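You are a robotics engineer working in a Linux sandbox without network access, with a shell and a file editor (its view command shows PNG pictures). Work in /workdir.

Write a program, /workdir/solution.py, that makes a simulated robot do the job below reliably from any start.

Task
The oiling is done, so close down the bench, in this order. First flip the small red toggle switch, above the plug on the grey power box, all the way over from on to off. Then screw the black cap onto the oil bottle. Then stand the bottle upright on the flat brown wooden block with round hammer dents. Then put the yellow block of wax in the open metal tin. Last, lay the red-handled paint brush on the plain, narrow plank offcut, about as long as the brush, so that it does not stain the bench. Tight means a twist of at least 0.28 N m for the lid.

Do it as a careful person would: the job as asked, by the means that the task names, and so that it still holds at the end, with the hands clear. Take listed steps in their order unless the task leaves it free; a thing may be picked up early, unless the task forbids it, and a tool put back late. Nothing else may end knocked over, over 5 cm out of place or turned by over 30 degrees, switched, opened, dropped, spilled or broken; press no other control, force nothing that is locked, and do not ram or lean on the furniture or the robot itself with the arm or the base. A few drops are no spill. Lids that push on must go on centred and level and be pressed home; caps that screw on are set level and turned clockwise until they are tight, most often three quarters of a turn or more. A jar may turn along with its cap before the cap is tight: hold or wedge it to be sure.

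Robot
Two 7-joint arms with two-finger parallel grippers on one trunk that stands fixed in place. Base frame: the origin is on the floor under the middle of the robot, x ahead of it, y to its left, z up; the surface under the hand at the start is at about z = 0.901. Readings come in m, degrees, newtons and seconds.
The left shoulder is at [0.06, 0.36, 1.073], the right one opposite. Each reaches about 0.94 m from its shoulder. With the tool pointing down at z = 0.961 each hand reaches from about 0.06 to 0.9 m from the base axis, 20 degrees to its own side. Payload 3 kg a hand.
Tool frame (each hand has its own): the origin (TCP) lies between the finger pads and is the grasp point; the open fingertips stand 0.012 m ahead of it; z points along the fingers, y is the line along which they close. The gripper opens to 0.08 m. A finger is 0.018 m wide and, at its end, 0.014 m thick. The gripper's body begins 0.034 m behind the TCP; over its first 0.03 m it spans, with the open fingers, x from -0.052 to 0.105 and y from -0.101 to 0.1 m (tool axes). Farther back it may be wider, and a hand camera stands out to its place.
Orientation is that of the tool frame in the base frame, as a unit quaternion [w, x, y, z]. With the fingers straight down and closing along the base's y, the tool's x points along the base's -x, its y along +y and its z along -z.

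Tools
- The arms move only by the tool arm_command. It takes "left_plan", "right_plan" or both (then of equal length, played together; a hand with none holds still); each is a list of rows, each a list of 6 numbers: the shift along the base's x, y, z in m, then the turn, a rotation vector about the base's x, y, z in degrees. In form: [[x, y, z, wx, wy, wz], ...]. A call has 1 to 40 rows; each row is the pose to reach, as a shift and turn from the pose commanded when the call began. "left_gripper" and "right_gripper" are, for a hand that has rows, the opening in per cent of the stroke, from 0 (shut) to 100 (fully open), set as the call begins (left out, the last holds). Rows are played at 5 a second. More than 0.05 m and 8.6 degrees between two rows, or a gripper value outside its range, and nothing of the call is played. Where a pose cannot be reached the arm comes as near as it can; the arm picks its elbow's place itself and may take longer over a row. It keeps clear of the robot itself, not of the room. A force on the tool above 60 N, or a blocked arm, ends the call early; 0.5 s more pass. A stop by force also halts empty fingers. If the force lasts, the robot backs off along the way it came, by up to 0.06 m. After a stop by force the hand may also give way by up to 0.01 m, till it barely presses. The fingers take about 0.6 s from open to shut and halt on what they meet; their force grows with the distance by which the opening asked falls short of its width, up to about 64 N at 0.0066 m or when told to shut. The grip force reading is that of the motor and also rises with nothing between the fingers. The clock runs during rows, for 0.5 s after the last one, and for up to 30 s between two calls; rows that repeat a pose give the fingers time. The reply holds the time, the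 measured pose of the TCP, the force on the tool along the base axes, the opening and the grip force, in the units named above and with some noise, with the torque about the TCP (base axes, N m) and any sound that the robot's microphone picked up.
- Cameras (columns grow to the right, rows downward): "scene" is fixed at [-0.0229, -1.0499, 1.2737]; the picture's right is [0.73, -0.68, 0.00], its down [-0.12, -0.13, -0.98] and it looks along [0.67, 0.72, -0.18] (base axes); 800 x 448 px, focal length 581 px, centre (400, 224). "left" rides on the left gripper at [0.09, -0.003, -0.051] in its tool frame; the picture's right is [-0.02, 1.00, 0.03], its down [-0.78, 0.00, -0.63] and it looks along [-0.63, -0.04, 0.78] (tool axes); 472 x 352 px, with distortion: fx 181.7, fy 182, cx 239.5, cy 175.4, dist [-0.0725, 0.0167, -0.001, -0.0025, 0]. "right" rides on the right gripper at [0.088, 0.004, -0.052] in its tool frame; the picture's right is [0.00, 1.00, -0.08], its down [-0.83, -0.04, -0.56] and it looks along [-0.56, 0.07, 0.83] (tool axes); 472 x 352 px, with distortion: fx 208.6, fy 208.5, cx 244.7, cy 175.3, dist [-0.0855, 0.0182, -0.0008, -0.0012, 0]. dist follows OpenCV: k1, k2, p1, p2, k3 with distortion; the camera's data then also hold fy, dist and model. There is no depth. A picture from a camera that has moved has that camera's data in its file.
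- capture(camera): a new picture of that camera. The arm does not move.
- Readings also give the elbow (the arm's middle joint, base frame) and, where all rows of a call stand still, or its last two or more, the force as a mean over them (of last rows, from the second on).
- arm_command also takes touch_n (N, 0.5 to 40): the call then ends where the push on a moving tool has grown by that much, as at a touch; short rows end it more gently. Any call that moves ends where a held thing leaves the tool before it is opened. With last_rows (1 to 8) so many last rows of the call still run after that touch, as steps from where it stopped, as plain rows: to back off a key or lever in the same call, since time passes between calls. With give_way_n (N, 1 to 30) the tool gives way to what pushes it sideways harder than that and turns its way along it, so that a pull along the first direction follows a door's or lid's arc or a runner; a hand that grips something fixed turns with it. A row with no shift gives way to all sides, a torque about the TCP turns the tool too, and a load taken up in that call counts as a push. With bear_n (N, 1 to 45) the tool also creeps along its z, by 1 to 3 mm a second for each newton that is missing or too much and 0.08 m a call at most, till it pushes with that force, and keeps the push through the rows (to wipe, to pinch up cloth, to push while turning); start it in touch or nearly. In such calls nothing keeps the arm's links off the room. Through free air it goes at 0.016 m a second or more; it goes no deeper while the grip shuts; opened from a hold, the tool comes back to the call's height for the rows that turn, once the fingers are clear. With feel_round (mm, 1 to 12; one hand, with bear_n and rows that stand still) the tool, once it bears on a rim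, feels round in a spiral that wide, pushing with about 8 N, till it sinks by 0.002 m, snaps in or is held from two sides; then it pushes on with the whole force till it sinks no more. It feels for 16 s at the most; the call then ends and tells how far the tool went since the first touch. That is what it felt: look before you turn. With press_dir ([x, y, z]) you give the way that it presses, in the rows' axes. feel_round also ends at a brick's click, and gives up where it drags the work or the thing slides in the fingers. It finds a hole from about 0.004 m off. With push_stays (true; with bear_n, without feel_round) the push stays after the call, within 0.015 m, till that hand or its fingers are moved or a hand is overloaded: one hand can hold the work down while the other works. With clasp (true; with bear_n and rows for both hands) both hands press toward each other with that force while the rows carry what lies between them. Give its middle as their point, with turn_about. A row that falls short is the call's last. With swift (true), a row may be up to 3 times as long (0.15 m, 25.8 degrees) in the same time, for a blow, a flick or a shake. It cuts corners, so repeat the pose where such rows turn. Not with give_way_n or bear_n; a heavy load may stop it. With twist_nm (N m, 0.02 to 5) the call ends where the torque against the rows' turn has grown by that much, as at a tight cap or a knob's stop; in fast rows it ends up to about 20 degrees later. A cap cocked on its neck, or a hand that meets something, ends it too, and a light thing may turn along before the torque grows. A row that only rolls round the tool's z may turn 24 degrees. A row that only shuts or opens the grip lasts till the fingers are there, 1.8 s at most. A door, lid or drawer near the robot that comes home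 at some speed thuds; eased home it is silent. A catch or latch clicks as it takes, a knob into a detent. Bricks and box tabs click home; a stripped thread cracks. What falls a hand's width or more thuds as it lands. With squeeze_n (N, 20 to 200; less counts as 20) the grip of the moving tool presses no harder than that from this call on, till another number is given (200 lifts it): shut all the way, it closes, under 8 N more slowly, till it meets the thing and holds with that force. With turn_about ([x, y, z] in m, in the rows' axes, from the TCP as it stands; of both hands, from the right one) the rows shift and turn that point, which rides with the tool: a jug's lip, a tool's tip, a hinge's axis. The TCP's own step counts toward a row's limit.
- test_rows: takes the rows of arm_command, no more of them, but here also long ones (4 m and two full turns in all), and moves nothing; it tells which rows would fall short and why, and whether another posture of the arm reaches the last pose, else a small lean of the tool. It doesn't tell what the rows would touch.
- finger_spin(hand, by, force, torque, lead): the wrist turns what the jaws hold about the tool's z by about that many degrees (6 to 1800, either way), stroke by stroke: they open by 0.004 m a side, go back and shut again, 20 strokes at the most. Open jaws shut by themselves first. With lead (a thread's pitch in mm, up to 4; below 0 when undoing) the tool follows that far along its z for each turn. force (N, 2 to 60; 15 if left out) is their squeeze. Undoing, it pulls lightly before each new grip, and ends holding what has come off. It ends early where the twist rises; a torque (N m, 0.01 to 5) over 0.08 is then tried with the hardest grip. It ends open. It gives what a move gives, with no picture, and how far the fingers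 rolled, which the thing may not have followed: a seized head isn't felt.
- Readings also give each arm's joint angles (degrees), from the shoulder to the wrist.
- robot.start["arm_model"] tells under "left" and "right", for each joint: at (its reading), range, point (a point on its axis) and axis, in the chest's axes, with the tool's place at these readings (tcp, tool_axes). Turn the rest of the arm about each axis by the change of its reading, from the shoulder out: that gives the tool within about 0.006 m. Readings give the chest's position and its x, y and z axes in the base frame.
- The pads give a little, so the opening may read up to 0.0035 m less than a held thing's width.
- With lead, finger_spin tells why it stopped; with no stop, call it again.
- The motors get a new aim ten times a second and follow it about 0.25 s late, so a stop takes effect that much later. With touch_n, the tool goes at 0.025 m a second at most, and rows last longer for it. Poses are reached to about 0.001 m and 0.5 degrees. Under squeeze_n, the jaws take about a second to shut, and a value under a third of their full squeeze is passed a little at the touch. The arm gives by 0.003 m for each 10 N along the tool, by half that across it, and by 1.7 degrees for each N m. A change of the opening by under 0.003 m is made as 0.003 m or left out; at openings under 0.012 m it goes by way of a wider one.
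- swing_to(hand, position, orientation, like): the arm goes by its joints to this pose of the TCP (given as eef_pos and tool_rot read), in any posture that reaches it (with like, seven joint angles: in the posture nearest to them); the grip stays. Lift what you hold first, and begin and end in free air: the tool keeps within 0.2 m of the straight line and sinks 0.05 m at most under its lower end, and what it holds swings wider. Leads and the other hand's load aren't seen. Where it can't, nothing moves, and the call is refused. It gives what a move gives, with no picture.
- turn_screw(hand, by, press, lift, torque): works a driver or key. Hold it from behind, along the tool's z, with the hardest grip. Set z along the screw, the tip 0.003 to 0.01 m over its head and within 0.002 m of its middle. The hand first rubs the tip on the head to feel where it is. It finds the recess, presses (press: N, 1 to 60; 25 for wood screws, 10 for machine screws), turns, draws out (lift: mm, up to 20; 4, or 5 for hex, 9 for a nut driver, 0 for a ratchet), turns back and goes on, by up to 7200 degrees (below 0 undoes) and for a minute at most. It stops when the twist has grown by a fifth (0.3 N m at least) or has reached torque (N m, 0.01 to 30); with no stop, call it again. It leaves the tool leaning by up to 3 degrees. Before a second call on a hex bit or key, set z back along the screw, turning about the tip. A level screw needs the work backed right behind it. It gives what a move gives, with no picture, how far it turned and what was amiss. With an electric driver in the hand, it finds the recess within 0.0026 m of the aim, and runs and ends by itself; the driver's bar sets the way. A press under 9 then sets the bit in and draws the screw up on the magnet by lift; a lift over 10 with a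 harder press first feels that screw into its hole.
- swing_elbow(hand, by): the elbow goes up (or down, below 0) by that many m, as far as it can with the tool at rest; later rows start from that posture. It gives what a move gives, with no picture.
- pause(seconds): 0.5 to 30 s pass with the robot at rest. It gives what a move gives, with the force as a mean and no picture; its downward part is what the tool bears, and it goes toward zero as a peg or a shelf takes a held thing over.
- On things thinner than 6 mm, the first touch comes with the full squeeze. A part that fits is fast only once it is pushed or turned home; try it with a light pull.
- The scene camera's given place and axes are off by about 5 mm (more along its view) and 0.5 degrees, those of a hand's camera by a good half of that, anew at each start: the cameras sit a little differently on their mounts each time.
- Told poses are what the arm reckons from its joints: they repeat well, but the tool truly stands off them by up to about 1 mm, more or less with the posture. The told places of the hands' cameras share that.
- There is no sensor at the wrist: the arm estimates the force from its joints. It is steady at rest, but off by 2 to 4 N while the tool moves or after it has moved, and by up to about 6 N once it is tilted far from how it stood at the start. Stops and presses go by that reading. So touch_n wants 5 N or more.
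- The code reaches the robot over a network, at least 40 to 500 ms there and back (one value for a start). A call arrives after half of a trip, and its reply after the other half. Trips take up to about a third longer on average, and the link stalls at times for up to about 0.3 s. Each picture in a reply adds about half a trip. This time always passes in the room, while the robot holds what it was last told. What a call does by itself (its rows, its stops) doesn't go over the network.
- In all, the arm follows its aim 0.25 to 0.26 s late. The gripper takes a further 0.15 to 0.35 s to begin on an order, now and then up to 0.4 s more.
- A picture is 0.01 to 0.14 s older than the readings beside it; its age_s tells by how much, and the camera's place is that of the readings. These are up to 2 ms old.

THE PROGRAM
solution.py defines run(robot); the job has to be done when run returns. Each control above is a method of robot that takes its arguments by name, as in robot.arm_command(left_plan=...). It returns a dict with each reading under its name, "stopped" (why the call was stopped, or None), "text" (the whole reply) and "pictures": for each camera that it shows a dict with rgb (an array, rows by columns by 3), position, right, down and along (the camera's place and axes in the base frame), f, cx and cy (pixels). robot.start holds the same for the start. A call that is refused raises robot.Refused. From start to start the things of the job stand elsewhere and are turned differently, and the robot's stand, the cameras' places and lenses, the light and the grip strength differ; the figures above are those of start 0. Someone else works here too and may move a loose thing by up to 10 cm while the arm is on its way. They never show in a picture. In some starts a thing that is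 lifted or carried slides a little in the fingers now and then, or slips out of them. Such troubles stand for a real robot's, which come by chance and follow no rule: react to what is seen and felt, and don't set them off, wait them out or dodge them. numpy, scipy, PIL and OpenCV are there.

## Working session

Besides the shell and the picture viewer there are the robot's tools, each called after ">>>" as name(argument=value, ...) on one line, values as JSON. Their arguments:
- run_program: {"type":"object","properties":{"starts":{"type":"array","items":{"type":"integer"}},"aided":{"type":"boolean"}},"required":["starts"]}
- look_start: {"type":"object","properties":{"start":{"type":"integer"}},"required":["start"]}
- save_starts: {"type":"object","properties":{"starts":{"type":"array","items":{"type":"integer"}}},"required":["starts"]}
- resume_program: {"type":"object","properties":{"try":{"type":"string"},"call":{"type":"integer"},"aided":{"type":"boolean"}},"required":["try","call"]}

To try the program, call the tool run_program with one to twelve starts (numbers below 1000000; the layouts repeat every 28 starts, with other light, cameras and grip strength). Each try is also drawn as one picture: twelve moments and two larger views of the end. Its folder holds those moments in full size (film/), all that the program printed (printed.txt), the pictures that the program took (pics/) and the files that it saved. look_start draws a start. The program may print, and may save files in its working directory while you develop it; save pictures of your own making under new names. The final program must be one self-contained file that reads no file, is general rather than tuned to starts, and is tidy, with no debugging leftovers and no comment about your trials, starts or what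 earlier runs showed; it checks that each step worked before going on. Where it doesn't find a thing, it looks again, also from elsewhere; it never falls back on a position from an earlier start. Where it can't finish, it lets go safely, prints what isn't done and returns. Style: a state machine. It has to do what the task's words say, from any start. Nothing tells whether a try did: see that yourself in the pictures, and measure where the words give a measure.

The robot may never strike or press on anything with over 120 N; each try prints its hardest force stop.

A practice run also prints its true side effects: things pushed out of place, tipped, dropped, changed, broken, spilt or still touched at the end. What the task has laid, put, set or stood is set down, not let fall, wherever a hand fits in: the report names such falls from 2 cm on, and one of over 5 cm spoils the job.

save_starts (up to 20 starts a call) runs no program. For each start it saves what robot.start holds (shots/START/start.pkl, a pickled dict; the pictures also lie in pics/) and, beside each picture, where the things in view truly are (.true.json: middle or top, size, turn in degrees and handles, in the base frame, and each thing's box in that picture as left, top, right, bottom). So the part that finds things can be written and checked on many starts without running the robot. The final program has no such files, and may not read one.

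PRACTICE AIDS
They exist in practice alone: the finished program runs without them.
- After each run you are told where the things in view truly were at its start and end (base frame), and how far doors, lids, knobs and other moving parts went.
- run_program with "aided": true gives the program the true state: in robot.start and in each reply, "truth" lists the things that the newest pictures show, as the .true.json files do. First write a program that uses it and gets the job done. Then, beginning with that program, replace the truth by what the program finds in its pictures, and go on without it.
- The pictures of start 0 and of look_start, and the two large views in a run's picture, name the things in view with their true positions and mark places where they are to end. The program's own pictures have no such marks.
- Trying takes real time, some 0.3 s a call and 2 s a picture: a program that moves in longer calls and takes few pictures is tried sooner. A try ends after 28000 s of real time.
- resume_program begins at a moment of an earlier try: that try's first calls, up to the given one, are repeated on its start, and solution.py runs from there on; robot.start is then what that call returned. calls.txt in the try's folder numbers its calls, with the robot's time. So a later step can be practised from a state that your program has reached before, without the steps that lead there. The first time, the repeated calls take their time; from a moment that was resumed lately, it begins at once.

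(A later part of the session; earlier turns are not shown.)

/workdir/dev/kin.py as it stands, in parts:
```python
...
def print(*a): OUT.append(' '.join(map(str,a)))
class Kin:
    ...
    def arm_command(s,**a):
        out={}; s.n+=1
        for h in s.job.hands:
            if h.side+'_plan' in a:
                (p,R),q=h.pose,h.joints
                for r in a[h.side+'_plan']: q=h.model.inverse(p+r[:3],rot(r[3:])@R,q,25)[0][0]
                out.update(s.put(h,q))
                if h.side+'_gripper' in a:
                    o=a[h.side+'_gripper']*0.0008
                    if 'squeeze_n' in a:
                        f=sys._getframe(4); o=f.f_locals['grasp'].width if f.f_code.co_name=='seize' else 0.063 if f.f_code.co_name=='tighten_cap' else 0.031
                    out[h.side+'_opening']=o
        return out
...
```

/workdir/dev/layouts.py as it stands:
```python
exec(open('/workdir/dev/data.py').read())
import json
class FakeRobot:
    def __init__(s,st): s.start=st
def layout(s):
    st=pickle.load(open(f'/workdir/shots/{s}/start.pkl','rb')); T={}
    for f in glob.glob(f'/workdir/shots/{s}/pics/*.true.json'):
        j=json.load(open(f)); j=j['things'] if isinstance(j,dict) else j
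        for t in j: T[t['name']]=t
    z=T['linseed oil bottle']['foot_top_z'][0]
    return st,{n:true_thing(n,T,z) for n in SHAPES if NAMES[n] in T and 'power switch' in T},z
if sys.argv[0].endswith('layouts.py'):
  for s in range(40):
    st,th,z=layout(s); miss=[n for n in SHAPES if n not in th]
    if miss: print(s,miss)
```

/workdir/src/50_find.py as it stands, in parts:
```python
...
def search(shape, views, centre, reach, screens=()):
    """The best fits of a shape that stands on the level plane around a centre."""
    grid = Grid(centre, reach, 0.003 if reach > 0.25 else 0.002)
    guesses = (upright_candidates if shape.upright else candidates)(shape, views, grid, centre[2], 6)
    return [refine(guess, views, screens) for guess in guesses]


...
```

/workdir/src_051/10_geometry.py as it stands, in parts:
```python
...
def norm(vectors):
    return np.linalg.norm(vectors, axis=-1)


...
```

>>> run_program(starts=[136,137,138,139,140,141,142,143,144,145,146,147])

```text
start 136: the program ran to its end; ended at 173 s after 103 calls; force stops 0; side effects: none; picture: runs/062_start136/film.png
truly, at the start (base frame, m): power switch middle [0.829, -0.616, 1.107], turned to 24.9 degrees (shut -25.0, open 25.0); linseed oil bottle middle [0.58, -0.071, 0.984], turned -74.0 degrees; striking block middle [0.707, -0.124, 0.913], turned -45.0 degrees; beeswax block middle [0.603, -0.318, 0.912], turned 168.0 degrees; open tin middle [0.845, -0.341, 0.931], turned -64.0 degrees; paint brush middle [0.626, -0.507, 0.909], turned -45.0 degrees; wood offcut middle [0.446, -0.17, 0.918], turned 149.0 degrees; lid middle [0.52, -0.377, 0.908], turned -21.0 degrees
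truly, at the end (base frame, m): power switch middle [0.829, -0.616, 1.094], turned to -25.0 degrees (shut -25.0, open 25.0); linseed oil bottle middle [0.705, -0.126, 1.01], turned 28.0 degrees; striking block middle [0.707, -0.124, 0.913], turned -45.0 degrees; beeswax block middle [0.844, -0.337, 0.934], turned 66.0 degrees; open tin middle [0.844, -0.337, 0.931], turned -66.0 degrees; paint brush middle [0.445, -0.168, 0.944], turned -32.0 degrees; wood offcut middle [0.446, -0.17, 0.918], turned 149.0 degrees
truly, parts that move: power switch turns from -25 (shut) to 25 (open) degrees: 24.9 at the start, -25 to 24.9 on the way, -25 at the end; vice jaw slides from -70 (shut) to 49 (open) mm: -0 at the start, -0 to -0 on the way, -0 at the end; vice handle turns from 0 (shut) to 360 (open) degrees: -0 at the start, -0 to -0 on the way, -0 at the end; square lock nut turns from 0 (shut) to 180 (open) degrees: 180 at the start, 180 to 180 on the way, 180 at the end; second timber screw slides from 0 (shut) to 35 (open) mm: 0 at the start, 0 to 0 on the way, 0 at the end; bolt drawer slides from 0 (shut) to 330 (open) mm: 0 at the start, 0 to 0 on the way, 0 at the end
twist n3 max 0.78 end 0.30
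All done.

start 137: the program ran to its end; ended at 237 s after 123 calls; force stops 0; side effects: none; picture: runs/062_start137/film.png
truly, at the start (base frame, m): power switch middle [0.987, -0.166, 1.116], turned to 24.9 degrees (shut -25.0, open 25.0); linseed oil bottle middle [0.559, -0.068, 0.993], turned 41.0 degrees; striking block middle [0.489, 0.168, 0.922], turned -9.0 degrees; beeswax block middle [0.574, 0.023, 0.921], turned 12.0 degrees; open tin middle [0.649, -0.066, 0.94], turned 92.0 degrees; paint brush middle [0.777, -0.206, 0.918], turned -4.0 degrees; wood offcut middle [0.372, -0.074, 0.928], turned -128.0 degrees; lid middle [0.629, -0.151, 0.917], turned 34.0 degrees; oak peg middle [0.649, 0.172, 0.921], turned -69.0 degrees
truly, at the end (base frame, m): power switch middle [0.987, -0.166, 1.103], turned to -25.0 degrees (shut -25.0, open 25.0); linseed oil bottle middle [0.491, 0.168, 1.02], turned 145.0 degrees; striking block middle [0.489, 0.168, 0.922], turned -9.0 degrees; beeswax block middle [0.644, -0.066, 0.941], turned -61.0 degrees; open tin middle [0.644, -0.066, 0.94], turned 93.0 degrees; paint brush middle [0.371, -0.078, 0.954], turned 52.0 degrees; wood offcut middle [0.372, -0.074, 0.928], turned -128.0 degrees
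truly, parts that move: power switch turns from -25 (shut) to 25 (open) degrees: 24.9 at the start, -25 to 24.9 on the way, -25 at the end; second timber screw slides from 0 (shut) to 35 (open) mm: 0 at the start, 0 to 0 on the way, 0 at the end; vice jaw slides from -70 (shut) to 49 (open) mm: -0 at the start, -0 to -0 on the way, -0 at the end; vice handle turns from 0 (shut) to 360 (open) degrees: -0 at the start, -0 to -0 on the way, -0 at the end; square lock nut turns from 0 (shut) to 180 (open) degrees: 180 at the start, 180 to 180 on the way, 180 at the end; bolt drawer slides from 0 (shut) to 330 (open) mm: 0 at the start, 0 to 0 on the way, 0 at the end
twist n4 max 0.90 end 0.35
All done.

start 138: the program ran to its end; ended at 201 s after 118 calls; force stops 0; side effects: none; picture: runs/062_start138/film.png
truly, at the start (base frame, m): power switch middle [0.808, -0.638, 1.106], turned to 24.9 degrees (shut -25.0, open 25.0); linseed oil bottle middle [0.678, -0.323, 0.983], turned -143.0 degrees; striking block middle [0.736, -0.067, 0.911], turned 81.0 degrees; beeswax block middle [0.521, -0.247, 0.911], turned 62.0 degrees; open tin middle [0.852, -0.301, 0.93], turned -65.0 degrees; paint brush middle [0.618, -0.51, 0.908], turned -40.0 degrees; wood offcut middle [0.497, -0.123, 0.917], turned 61.0 degrees; lid middle [0.552, -0.361, 0.907], turned -100.0 degrees; vice jaw middle [0.538, -0.564, 0.833], slid to -0.0 (shut -0.07, open 0.049)
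truly, at the end (base frame, m): power switch middle [0.808, -0.638, 1.093], turned to -25.0 degrees (shut -25.0, open 25.0); linseed oil bottle middle [0.735, -0.067, 1.007], turned -40.0 degrees; striking block middle [0.736, -0.067, 0.911], turned 81.0 degrees; beeswax block middle [0.853, -0.302, 0.932], turned 140.0 degrees; open tin middle [0.853, -0.302, 0.93], turned -65.0 degrees; paint brush middle [0.499, -0.121, 0.943], turned 62.0 degrees; wood offcut middle [0.497, -0.123, 0.917], turned 61.0 degrees
truly, parts that move: power switch turns from -25 (shut) to 25 (open) degrees: 24.9 at the start, -25 to 24.9 on the way, -25 at the end; vice jaw slides from -70 (shut) to 49 (open) mm: -0 at the start, -0 to -0 on the way, -0 at the end; vice handle turns from 0 (shut) to 360 (open) degrees: -0 at the start, -0 to -0 on the way, -0 at the end; square lock nut turns from 0 (shut) to 180 (open) degrees: 180 at the start, 180 to 180 on the way, 180 at the end; bolt drawer slides from 0 (shut) to 330 (open) mm: 0 at the start, 0 to 0 on the way, 0 at the end; second timber screw slides from 0 (shut) to 35 (open) mm: 0 at the start, 0 to 0 on the way, 0 at the end; first timber screw slides from 0 (shut) to 35 (open) mm: 0 at the start, 0 to 0 on the way, 0 at the end
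twist n3 max 0.94 end 0.43
All done.

start 139: the program ran to its end; ended at 225 s after 131 calls; force stops 0; side effects: none; picture: runs/062_start139/film.png
truly, at the start (base frame, m): power switch middle [0.79, -0.586, 1.113], turned to 24.9 degrees (shut -25.0, open 25.0); linseed oil bottle middle [0.605, -0.188, 0.991], turned -102.0 degrees; striking block middle [0.648, 0.04, 0.92], turned 147.0 degrees; beeswax block middle [0.491, -0.141, 0.919], turned 121.0 degrees; open tin middle [0.829, -0.245, 0.938], turned -121.0 degrees; paint brush middle [0.603, -0.46, 0.915], turned -49.0 degrees; wood offcut middle [0.37, -0.035, 0.925], turned 41.0 degrees
truly, at the end (base frame, m): power switch middle [0.79, -0.586, 1.1], turned to -25.0 degrees (shut -25.0, open 25.0); linseed oil bottle middle [0.649, 0.039, 1.017], turned -1.0 degrees; striking block middle [0.648, 0.04, 0.92], turned 147.0 degrees; beeswax block middle [0.829, -0.246, 0.94], turned 62.0 degrees; open tin middle [0.829, -0.246, 0.938], turned -122.0 degrees; paint brush middle [0.37, -0.035, 0.951], turned 42.0 degrees; wood offcut middle [0.37, -0.035, 0.925], turned 41.0 degrees
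truly, parts that move: power switch turns from -25 (shut) to 25 (open) degrees: 24.9 at the start, -25 to 24.9 on the way, -25 at the end; vice jaw slides from -70 (shut) to 49 (open) mm: -0 at the start, -0 to -0 on the way, -0 at the end; vice handle turns from 0 (shut) to 360 (open) degrees: -0 at the start, -0 to -0 on the way, -0 at the end; square lock nut turns from 0 (shut) to 180 (open) degrees: 180 at the start, 180 to 180 on the way, 180 at the end; second timber screw slides from 0 (shut) to 35 (open) mm: 0 at the start, 0 to 0 on the way, 0 at the end; first timber screw slides from 0 (shut) to 35 (open) mm: 0 at the start, 0 to 0 on the way, 0 at the end
twist n4 max 0.78 end 0.37
LAY_BRUSH: the brush slipped out of the fingers
All done.

start 140: the program ran to its end; ended at 201 s after 102 calls; force stops 0; side effects: none; picture: runs/062_start140/film.png
truly, at the start (base frame, m): power switch middle [0.709, -0.741, 1.108], turned to 24.9 degrees (shut -25.0, open 25.0); linseed oil bottle middle [0.524, -0.355, 0.985], turned 154.0 degrees; striking block middle [0.67, -0.25, 0.915], turned -46.0 degrees; beeswax block middle [0.491, -0.276, 0.913], turned -36.0 degrees; open tin middle [0.838, -0.492, 0.932], turned 87.0 degrees; paint brush middle [0.534, -0.603, 0.91], turned -50.0 degrees; wood offcut middle [0.556, -0.081, 0.919], turned -86.0 degrees; lid middle [0.489, -0.469, 0.909], turned -103.0 degrees; battery charger middle [0.645, -0.541, 0.928], turned -50.0 degrees; battery charger plug middle [0.709, -0.74, 1.016], turned -140.0 degrees; wood chip middle [0.673, -0.394, 0.903], turned 55.0 degrees; vice jaw middle [0.441, -0.66, 0.835], slid to -0.0 (shut -0.07, open 0.049)
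truly, at the end (base frame, m): power switch middle [0.709, -0.741, 1.095], turned to -25.0 degrees (shut -25.0, open 25.0); linseed oil bottle middle [0.669, -0.251, 1.012], turned -101.0 degrees; striking block middle [0.67, -0.25, 0.915], turned -46.0 degrees; beeswax block middle [0.837, -0.49, 0.934], turned -128.0 degrees; open tin middle [0.837, -0.49, 0.932], turned 86.0 degrees; paint brush middle [0.556, -0.08, 0.945], turned 93.0 degrees; wood offcut middle [0.556, -0.081, 0.919], turned -86.0 degrees
truly, parts that move: power switch turns from -25 (shut) to 25 (open) degrees: 24.9 at the start, -25 to 24.9 on the way, -25 at the end; vice jaw slides from -70 (shut) to 49 (open) mm: -0 at the start, -0 to -0 on the way, -0 at the end; square lock nut turns from 0 (shut) to 180 (open) degrees: 180 at the start, 180 to 180 on the way, 180 at the end; vice handle turns from 0 (shut) to 360 (open) degrees: -0 at the start, -0 to -0 on the way, -0 at the end; second timber screw slides from 0 (shut) to 35 (open) mm: 0 at the start, 0 to 0 on the way, 0 at the end; first timber screw slides from 0 (shut) to 35 (open) mm: 0 at the start, 0 to 0 on the way, 0 at the end
twist n3 max 0.78 end 0.37
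All done.

start 141: the program ran to its end; ended at 210 s after 114 calls; force stops 0; side effects: none; picture: runs/062_start141/film.png
truly, at the start (base frame, m): power switch middle [0.834, -0.733, 1.108], turned to 24.9 degrees (shut -25.0, open 25.0); linseed oil bottle middle [0.524, -0.282, 0.986], turned 20.0 degrees; striking block middle [0.695, -0.167, 0.914], turned 139.0 degrees; beeswax block middle [0.608, -0.384, 0.914], turned 161.0 degrees; open tin middle [0.881, -0.457, 0.933], turned 38.0 degrees; paint brush middle [0.652, -0.617, 0.91], turned -42.0 degrees; wood offcut middle [0.528, -0.124, 0.918], turned 52.0 degrees
truly, at the end (base frame, m): power switch middle [0.834, -0.733, 1.095], turned to -25.0 degrees (shut -25.0, open 25.0); linseed oil bottle middle [0.694, -0.167, 1.01], turned 124.0 degrees; striking block middle [0.695, -0.167, 0.914], turned 139.0 degrees; beeswax block middle [0.883, -0.455, 0.935], turned -2.0 degrees; open tin middle [0.883, -0.455, 0.933], turned 37.0 degrees; paint brush middle [0.526, -0.125, 0.942], turned 50.0 degrees; wood offcut middle [0.528, -0.124, 0.918], turned 52.0 degrees
truly, parts that move: power switch turns from -25 (shut) to 25 (open) degrees: 24.9 at the start, -25 to 24.9 on the way, -25 at the end; vice jaw slides from -70 (shut) to 49 (open) mm: -0 at the start, -0 to -0 on the way, -0 at the end; bolt drawer slides from 0 (shut) to 330 (open) mm: 0 at the start, 0 to 0 on the way, 0 at the end; vice handle turns from 0 (shut) to 360 (open) degrees: -0 at the start, -0 to -0 on the way, -0 at the end; second timber screw slides from 0 (shut) to 35 (open) mm: 0 at the start, 0 to 0 on the way, 0 at the end
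twist n3 max 0.80 end 0.40
All done.

start 142: the program ran to its end; ended at 270 s after 130 calls; force stops 0; side effects: none; picture: runs/062_start142/film.png
truly, at the start (base frame, m): power switch middle [0.961, 0.222, 1.101], turned to 24.9 degrees (shut -25.0, open 25.0); linseed oil bottle middle [0.54, 0.3, 0.979], turned 122.0 degrees; striking block middle [0.504, 0.446, 0.907], turned -164.0 degrees; beeswax block middle [0.561, 0.131, 0.907], turned -28.0 degrees; open tin middle [0.842, 0.477, 0.926], turned 65.0 degrees; paint brush middle [0.754, 0.159, 0.903], turned -3.0 degrees; wood offcut middle [0.357, 0.337, 0.913], turned -71.0 degrees; oak peg middle [0.611, 0.499, 0.907], turned -48.0 degrees; wood chip middle [0.645, 0.385, 0.897], turned -145.0 degrees; lid middle [0.581, 0.229, 0.903], turned -45.0 degrees; wooden mallet middle [0.592, 0.799, 0.931], turned 95.0 degrees
truly, at the end (base frame, m): power switch middle [0.961, 0.222, 1.089], turned to -25.0 degrees (shut -25.0, open 25.0); linseed oil bottle middle [0.505, 0.445, 1.003], turned -134.0 degrees; striking block middle [0.504, 0.446, 0.907], turned -164.0 degrees; beeswax block middle [0.84, 0.474, 0.927], turned -116.0 degrees; open tin middle [0.84, 0.474, 0.926], turned 64.0 degrees; paint brush middle [0.358, 0.335, 0.939], turned 108.0 degrees; wood offcut middle [0.357, 0.337, 0.913], turned -71.0 degrees
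truly, parts that move: power switch turns from -25 (shut) to 25 (open) degrees: 24.9 at the start, -25 to 24.9 on the way, -25 at the end; second timber screw slides from 0 (shut) to 35 (open) mm: 0 at the start, 0 to 0 on the way, 0 at the end; first timber screw slides from 0 (shut) to 35 (open) mm: 0 at the start, 0 to 0 on the way, 0 at the end; vice jaw slides from -70 (shut) to 49 (open) mm: -0 at the start, -0 to -0 on the way, -0 at the end; square lock nut turns from 0 (shut) to 180 (open) degrees: 180 at the start, 180 to 180 on the way, 180 at the end; vice handle turns from 0 (shut) to 360 (open) degrees: -0 at the start, -0 to -0 on the way, -0 at the end
twist n3 max 0.84 end 0.30
All done.

start 143: the program ran to its end; ended at 195 s after 104 calls; force stops 0; side effects: none; picture: runs/062_start143/film.png
truly, at the start (base frame, m): power switch middle [0.756, -0.653, 1.108], turned to 24.9 degrees (shut -25.0, open 25.0); linseed oil bottle middle [0.635, -0.063, 0.986], turned -127.0 degrees; striking block middle [0.7, -0.155, 0.915], turned -54.0 degrees; beeswax block middle [0.474, -0.377, 0.914], turned -32.0 degrees; open tin middle [0.88, -0.441, 0.933], turned 103.0 degrees; paint brush middle [0.574, -0.518, 0.91], turned -48.0 degrees; wood offcut middle [0.445, -0.004, 0.92], turned -147.0 degrees; lid middle [0.565, -0.348, 0.91], turned -16.0 degrees; battery charger middle [0.693, -0.453, 0.929], turned -50.0 degrees; battery charger plug middle [0.756, -0.653, 1.017], turned -140.0 degrees; vice jaw middle [0.489, -0.572, 0.835], slid to -0.0 (shut -0.07, open 0.049); battery charger cord middle [0.743, -0.603, 0.922]
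truly, at the end (base frame, m): power switch middle [0.756, -0.653, 1.096], turned to -25.0 degrees (shut -25.0, open 25.0); linseed oil bottle middle [0.7, -0.156, 1.012], turned -28.0 degrees; striking block middle [0.7, -0.155, 0.915], turned -54.0 degrees; beeswax block middle [0.877, -0.446, 0.935], turned 11.0 degrees; open tin middle [0.877, -0.446, 0.933], turned 103.0 degrees; paint brush middle [0.444, -0.004, 0.946], turned 33.0 degrees; wood offcut middle [0.445, -0.004, 0.92], turned -147.0 degrees
truly, parts that move: power switch turns from -25 (shut) to 25 (open) degrees: 24.9 at the start, -25 to 24.9 on the way, -25 at the end; vice jaw slides from -70 (shut) to 49 (open) mm: -0 at the start, -0 to -0 on the way, -0 at the end; vice handle turns from 0 (shut) to 360 (open) degrees: -0 at the start, -0 to -0 on the way, -0 at the end; square lock nut turns from 0 (shut) to 180 (open) degrees: 180 at the start, 180 to 180 on the way, 180 at the end; bolt drawer slides from 0 (shut) to 330 (open) mm: 0 at the start, 0 to 0 on the way, 0 at the end; second timber screw slides from 0 (shut) to 35 (open) mm: 0 at the start, 0 to 0 on the way, 0 at the end; first timber screw slides from 0 (shut) to 35 (open) mm: 0 at the start, 0 to 0 on the way, 0 at the end
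twist n3 max 0.79 end 0.28
All done.

start 144: the program ran to its end; ended at 236 s after 125 calls; force stops 0; side effects: none; picture: runs/062_start144/film.png
truly, at the start (base frame, m): power switch middle [0.992, 0.201, 1.106], turned to 24.9 degrees (shut -25.0, open 25.0); linseed oil bottle middle [0.409, 0.302, 0.983], turned -174.0 degrees; striking block middle [0.452, 0.513, 0.912], turned -152.0 degrees; beeswax block middle [0.646, 0.214, 0.911], turned 110.0 degrees; open tin middle [0.826, 0.454, 0.93], turned 30.0 degrees; paint brush middle [0.784, 0.148, 0.908], turned 1.0 degrees; wood offcut middle [0.336, 0.156, 0.916], turned -163.0 degrees
truly, at the end (base frame, m): power switch middle [0.992, 0.201, 1.093], turned to -25.0 degrees (shut -25.0, open 25.0); linseed oil bottle middle [0.452, 0.511, 1.008], turned -78.0 degrees; striking block middle [0.452, 0.513, 0.912], turned -152.0 degrees; beeswax block middle [0.826, 0.458, 0.935], turned 81.0 degrees; open tin middle [0.826, 0.455, 0.93], turned 30.0 degrees; paint brush middle [0.337, 0.157, 0.942], turned 16.0 degrees; wood offcut middle [0.336, 0.156, 0.916], turned -163.0 degrees; lid middle [0.452, 0.511, 1.088], turned 151.0 degrees
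truly, parts that move: power switch turns from -25 (shut) to 25 (open) degrees: 24.9 at the start, -25 to 24.9 on the way, -25 at the end; vice jaw slides from -70 (shut) to 49 (open) mm: -0 at the start, -0 to -0 on the way, -0 at the end; vice handle turns from 0 (shut) to 360 (open) degrees: -0 at the start, -0 to -0 on the way, -0 at the end; second timber screw slides from 0 (shut) to 35 (open) mm: 0 at the start, 0 to 0 on the way, 0 at the end; first timber screw slides from 0 (shut) to 35 (open) mm: 0 at the start, 0 to 0 on the way, 0 at the end; bolt drawer slides from 0 (shut) to 330 (open) mm: 0 at the start, 0 to 0 on the way, 0 at the end
twist n4 max 1.04 end 0.36
All done.

start 145: the program ran to its end; ended at 194 s after 111 calls; force stops 0; side effects: none; picture: runs/062_start145/film.png
truly, at the start (base frame, m): power switch middle [0.899, -0.506, 1.106], turned to 24.9 degrees (shut -25.0, open 25.0); linseed oil bottle middle [0.752, -0.067, 0.983], turned -149.0 degrees; striking block middle [0.668, 0.085, 0.912], turned 33.0 degrees; beeswax block middle [0.685, -0.232, 0.911], turned 24.0 degrees; open tin middle [0.931, -0.197, 0.93], turned 85.0 degrees; paint brush middle [0.729, -0.422, 0.908], turned -37.0 degrees; wood offcut middle [0.511, -0.019, 0.915], turned -64.0 degrees; lid middle [0.532, -0.21, 0.907], turned -34.0 degrees
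truly, at the end (base frame, m): power switch middle [0.899, -0.506, 1.093], turned to -25.0 degrees (shut -25.0, open 25.0); linseed oil bottle middle [0.668, 0.086, 1.009], turned -42.0 degrees; striking block middle [0.668, 0.085, 0.912], turned 33.0 degrees; beeswax block middle [0.933, -0.195, 0.932], turned -158.0 degrees; open tin middle [0.933, -0.195, 0.93], turned 86.0 degrees; paint brush middle [0.51, -0.019, 0.939], turned 115.0 degrees; wood offcut middle [0.511, -0.019, 0.915], turned -64.0 degrees
truly, parts that move: power switch turns from -25 (shut) to 25 (open) degrees: 24.9 at the start, -25 to 24.9 on the way, -25 at the end; vice jaw slides from -70 (shut) to 49 (open) mm: -0 at the start, -0 to -0 on the way, -0 at the end; vice handle turns from 0 (shut) to 360 (open) degrees: -0 at the start, -0 to -0 on the way, -0 at the end; square lock nut turns from 0 (shut) to 180 (open) degrees: 180 at the start, 180 to 180 on the way, 180 at the end; bolt drawer slides from 0 (shut) to 330 (open) mm: 0 at the start, 0 to 0 on the way, 0 at the end; second timber screw slides from 0 (shut) to 35 (open) mm: 0 at the start, 0 to 0 on the way, 0 at the end
twist n4 max 1.07 end 0.51
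All done.

start 146: the program ran to its end; ended at 194 s after 117 calls; force stops 0; side effects: none; picture: runs/062_start146/film.png
truly, at the start (base frame, m): power switch middle [0.86, -0.582, 1.104], turned to 24.9 degrees (shut -25.0, open 25.0); linseed oil bottle middle [0.643, -0.162, 0.981], turned 56.0 degrees; striking block middle [0.643, 0.046, 0.909], turned 50.0 degrees; beeswax block middle [0.491, -0.309, 0.909], turned 43.0 degrees; open tin middle [0.919, -0.275, 0.928], turned 165.0 degrees; paint brush middle [0.672, -0.475, 0.906], turned -43.0 degrees; wood offcut middle [0.44, -0.134, 0.916], turned 91.0 degrees
truly, at the end (base frame, m): power switch middle [0.86, -0.582, 1.091], turned to -25.0 degrees (shut -25.0, open 25.0); linseed oil bottle middle [0.643, 0.045, 1.005], turned 144.0 degrees; striking block middle [0.643, 0.046, 0.909], turned 50.0 degrees; beeswax block middle [0.923, -0.274, 0.931], turned -145.0 degrees; open tin middle [0.922, -0.274, 0.928], turned 165.0 degrees; paint brush middle [0.44, -0.133, 0.942], turned 89.0 degrees; wood offcut middle [0.44, -0.134, 0.916], turned 91.0 degrees
truly, parts that move: power switch turns from -25 (shut) to 25 (open) degrees: 24.9 at the start, -25 to 24.9 on the way, -25 at the end; vice jaw slides from -70 (shut) to 49 (open) mm: -0 at the start, -0 to -0 on the way, -0 at the end; vice handle turns from 0 (shut) to 360 (open) degrees: -0 at the start, -0 to -0 on the way, -0 at the end; second timber screw slides from 0 (shut) to 35 (open) mm: 0 at the start, 0 to 0 on the way, 0 at the end; first timber screw slides from 0 (shut) to 35 (open) mm: 0 at the start, 0 to 0 on the way, 0 at the end; bolt drawer slides from 0 (shut) to 330 (open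) mm: 0 at the start, 0 to 0 on the way, 0 at the end
twist n8 max 1.02 end 0.38
All done.

start 147: the program ran to its end; ended at 265 s after 118 calls; force stops 0; side effects: none; picture: runs/062_start147/film.png
truly, at the start (base frame, m): power switch middle [0.825, -0.533, 1.116], turned to 24.9 degrees (shut -25.0, open 25.0); linseed oil bottle middle [0.601, -0.087, 0.994], turned -97.0 degrees; striking block middle [0.714, 0.072, 0.922], turned -54.0 degrees; beeswax block middle [0.615, -0.279, 0.922], turned 9.0 degrees; open tin middle [0.891, -0.271, 0.941], turned -156.0 degrees; paint brush middle [0.645, -0.421, 0.918], turned -43.0 degrees; wood offcut middle [0.401, -0.023, 0.927], turned -31.0 degrees
truly, at the end (base frame, m): power switch middle [0.825, -0.533, 1.103], turned to -25.0 degrees (shut -25.0, open 25.0); linseed oil bottle middle [0.714, 0.073, 1.019], turned 9.0 degrees; striking block middle [0.714, 0.072, 0.922], turned -54.0 degrees; beeswax block middle [0.893, -0.272, 0.942], turned -180.0 degrees; open tin middle [0.893, -0.272, 0.941], turned -156.0 degrees; paint brush middle [0.402, -0.022, 0.952], turned -32.0 degrees; wood offcut middle [0.401, -0.023, 0.927], turned -31.0 degrees
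truly, parts that move: power switch turns from -25 (shut) to 25 (open) degrees: 24.9 at the start, -25 to 24.9 on the way, -25 at the end; vice jaw slides from -70 (shut) to 49 (open) mm: -0 at the start, -0 to -0 on the way, -0 at the end; vice handle turns from 0 (shut) to 360 (open) degrees: -0 at the start, -0 to -0 on the way, -0 at the end; square lock nut turns from 0 (shut) to 180 (open) degrees: 180 at the start, 180 to 180 on the way, 180 at the end; bolt drawer slides from 0 (shut) to 330 (open) mm: 0 at the start, 0 to 0 on the way, 0 at the end; second timber screw slides from 0 (shut) to 35 (open) mm: 0 at the start, 0 to 0 on the way, 0 at the end
twist n4 max 1.02 end 0.39
All done.
```

```bash
cd /workdir; cp -r src src_062; sed -i "s/co_name=='seize'/co_name=='lift'/" dev/kin.py; python dev/kin.py 10 16 32 38 14; cat > dev/stat.py <<'EOF'
import re,glob,sys,numpy as np
for pat in sys.argv[1:]:
  for f in sorted(glob.glob('/workdir/runs/%s*/log.txt'%pat)):
    L=open(f).read(); pos={}; out=[]; low={}
    for l in L.split('\n'):
        if l.startswith('   survey'):
            for n,x,y,s in re.findall(r'(?:; |\d )([a-z ]+) \[\s*(\S+)\s+(\S+)\s+\S+\s*\] yaw\S+ s([\d.]+)',l):
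                pos[n]=np.array([float(x),float(y)])
                if 0<float(s)<(0.36 if n in('block','offcut') else 0.23): out.append('S:%s %s'%(n,s))
        m=re.search(r'locate ([a-z ]+) (True|False) \[\s*(\S+)\s+(\S+)\s+\S+\s*\] yaw\S+ s([\d.]+)',l)
        if m:
            n=m.group(1); p=np.array([float(m.group(3)),float(m.group(4))])
            if m.group(2)=='False': out.append('F:'+n)
            elif 0<float(m.group(5))<(0.36 if n in('block','offcut') else 0.23): out.append('L:%s %s'%(n,m.group(5)))
            if n in pos and m.group(2)=='True':
                d=np.linalg.norm(p-pos.pop(n))
                if d>7: out.append('moved %s %.0f'%(n,d))
    taps=len(re.findall(r'feel<tap_onto',L)); cling=len(re.findall('feel<rises_empty',L))+len(re.findall(r'sinks_past_cap\S* n9',L))-len(re.findall('put_back<deliver n1 ',L))
    lb=re.findall(r'refine lift_by_cap .* s([\d.]+)',L); sw=re.findall(r'refine switch_off .* s([\d.]+)',L)
    print(f.split('/')[3][4:],'taps',taps,'cl',cling,'hang',lb,'sw',sw,' '.join(out))
EOF
python dev/stat.py 058 062 | tr -d "'"; python dev/stat.py 01 020 038 051 | grep moved | grep -o 'start[0-9]*\|moved [a-z ]* [0-9]*' | tr '\n' ' '
```

```text
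10 L10 [detour cap] [put_back]
16 L16 [detour cap] [put_back]
32 L4 [open finger] [put_back]
38 L10 [put_back]
14 L14 [drag_free] SEAT_CAP: no hand can take the cap to the bottle [detour cap] [detour wax]
start130 taps 6 cl 1 hang [0.13, 0.30] sw [0.38, 0.24] F:tin F:tin F:offcut
start131 taps 1 cl 1 hang [0.12, 0.33] sw [0.39, 0.00] 
start133 taps 2 cl 1 hang [0.09, 0.34] sw [0.40, 0.00] F:offcut
start135 taps 1 cl 1 hang [0.11, 0.34] sw [0.33, 0.00] F:offcut F:offcut F:tin F:offcut
start136 taps 1 cl 1 hang [0.10, 0.34] sw [0.38, 0.00] F:tin F:offcut
start137 taps 1 cl 1 hang [0.09, 0.31] sw [0.45, 0.00] F:tin F:offcut
start138 taps 8 cl 1 hang [0.10, 0.27] sw [0.42, 0.00] F:tin
start139 taps 1 cl 1 hang [0.08, 0.31] sw [0.29, 0.00] F:offcut
start140 taps 1 cl 1 hang [0.05, 0.33] sw [0.34, 0.17] F:offcut
start141 taps 2 cl 1 hang [0.09, 0.28] sw [0.42, 0.00] F:tin F:offcut
start142 taps 4 cl 1 hang [0.08, 0.31] sw [0.45, 0.00] F:tin F:offcut
start143 taps 1 cl 1 hang [0.11, 0.37] sw [0.37, 0.00] 
start144 taps 1 cl 1 hang [0.11, 0.31] sw [0.35, 0.00] F:tin F:tin F:offcut
start145 taps 3 cl 1 hang [0.11, 0.26] sw [0.35, 0.00] F:tin F:offcut
start146 taps 3 cl 1 hang [0.09, 0.34] sw [0.41, 0.00] F:tin F:tin F:offcut
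start147 taps 3 cl 1 hang [0.08, 0.35] sw [0.41, 0.00] F:tin F:offcut
start11 moved offcut 24 moved offcut 12 start4 moved brush 11 start5 moved tin 113 start49 moved offcut 66 start120 moved brush 29 
```

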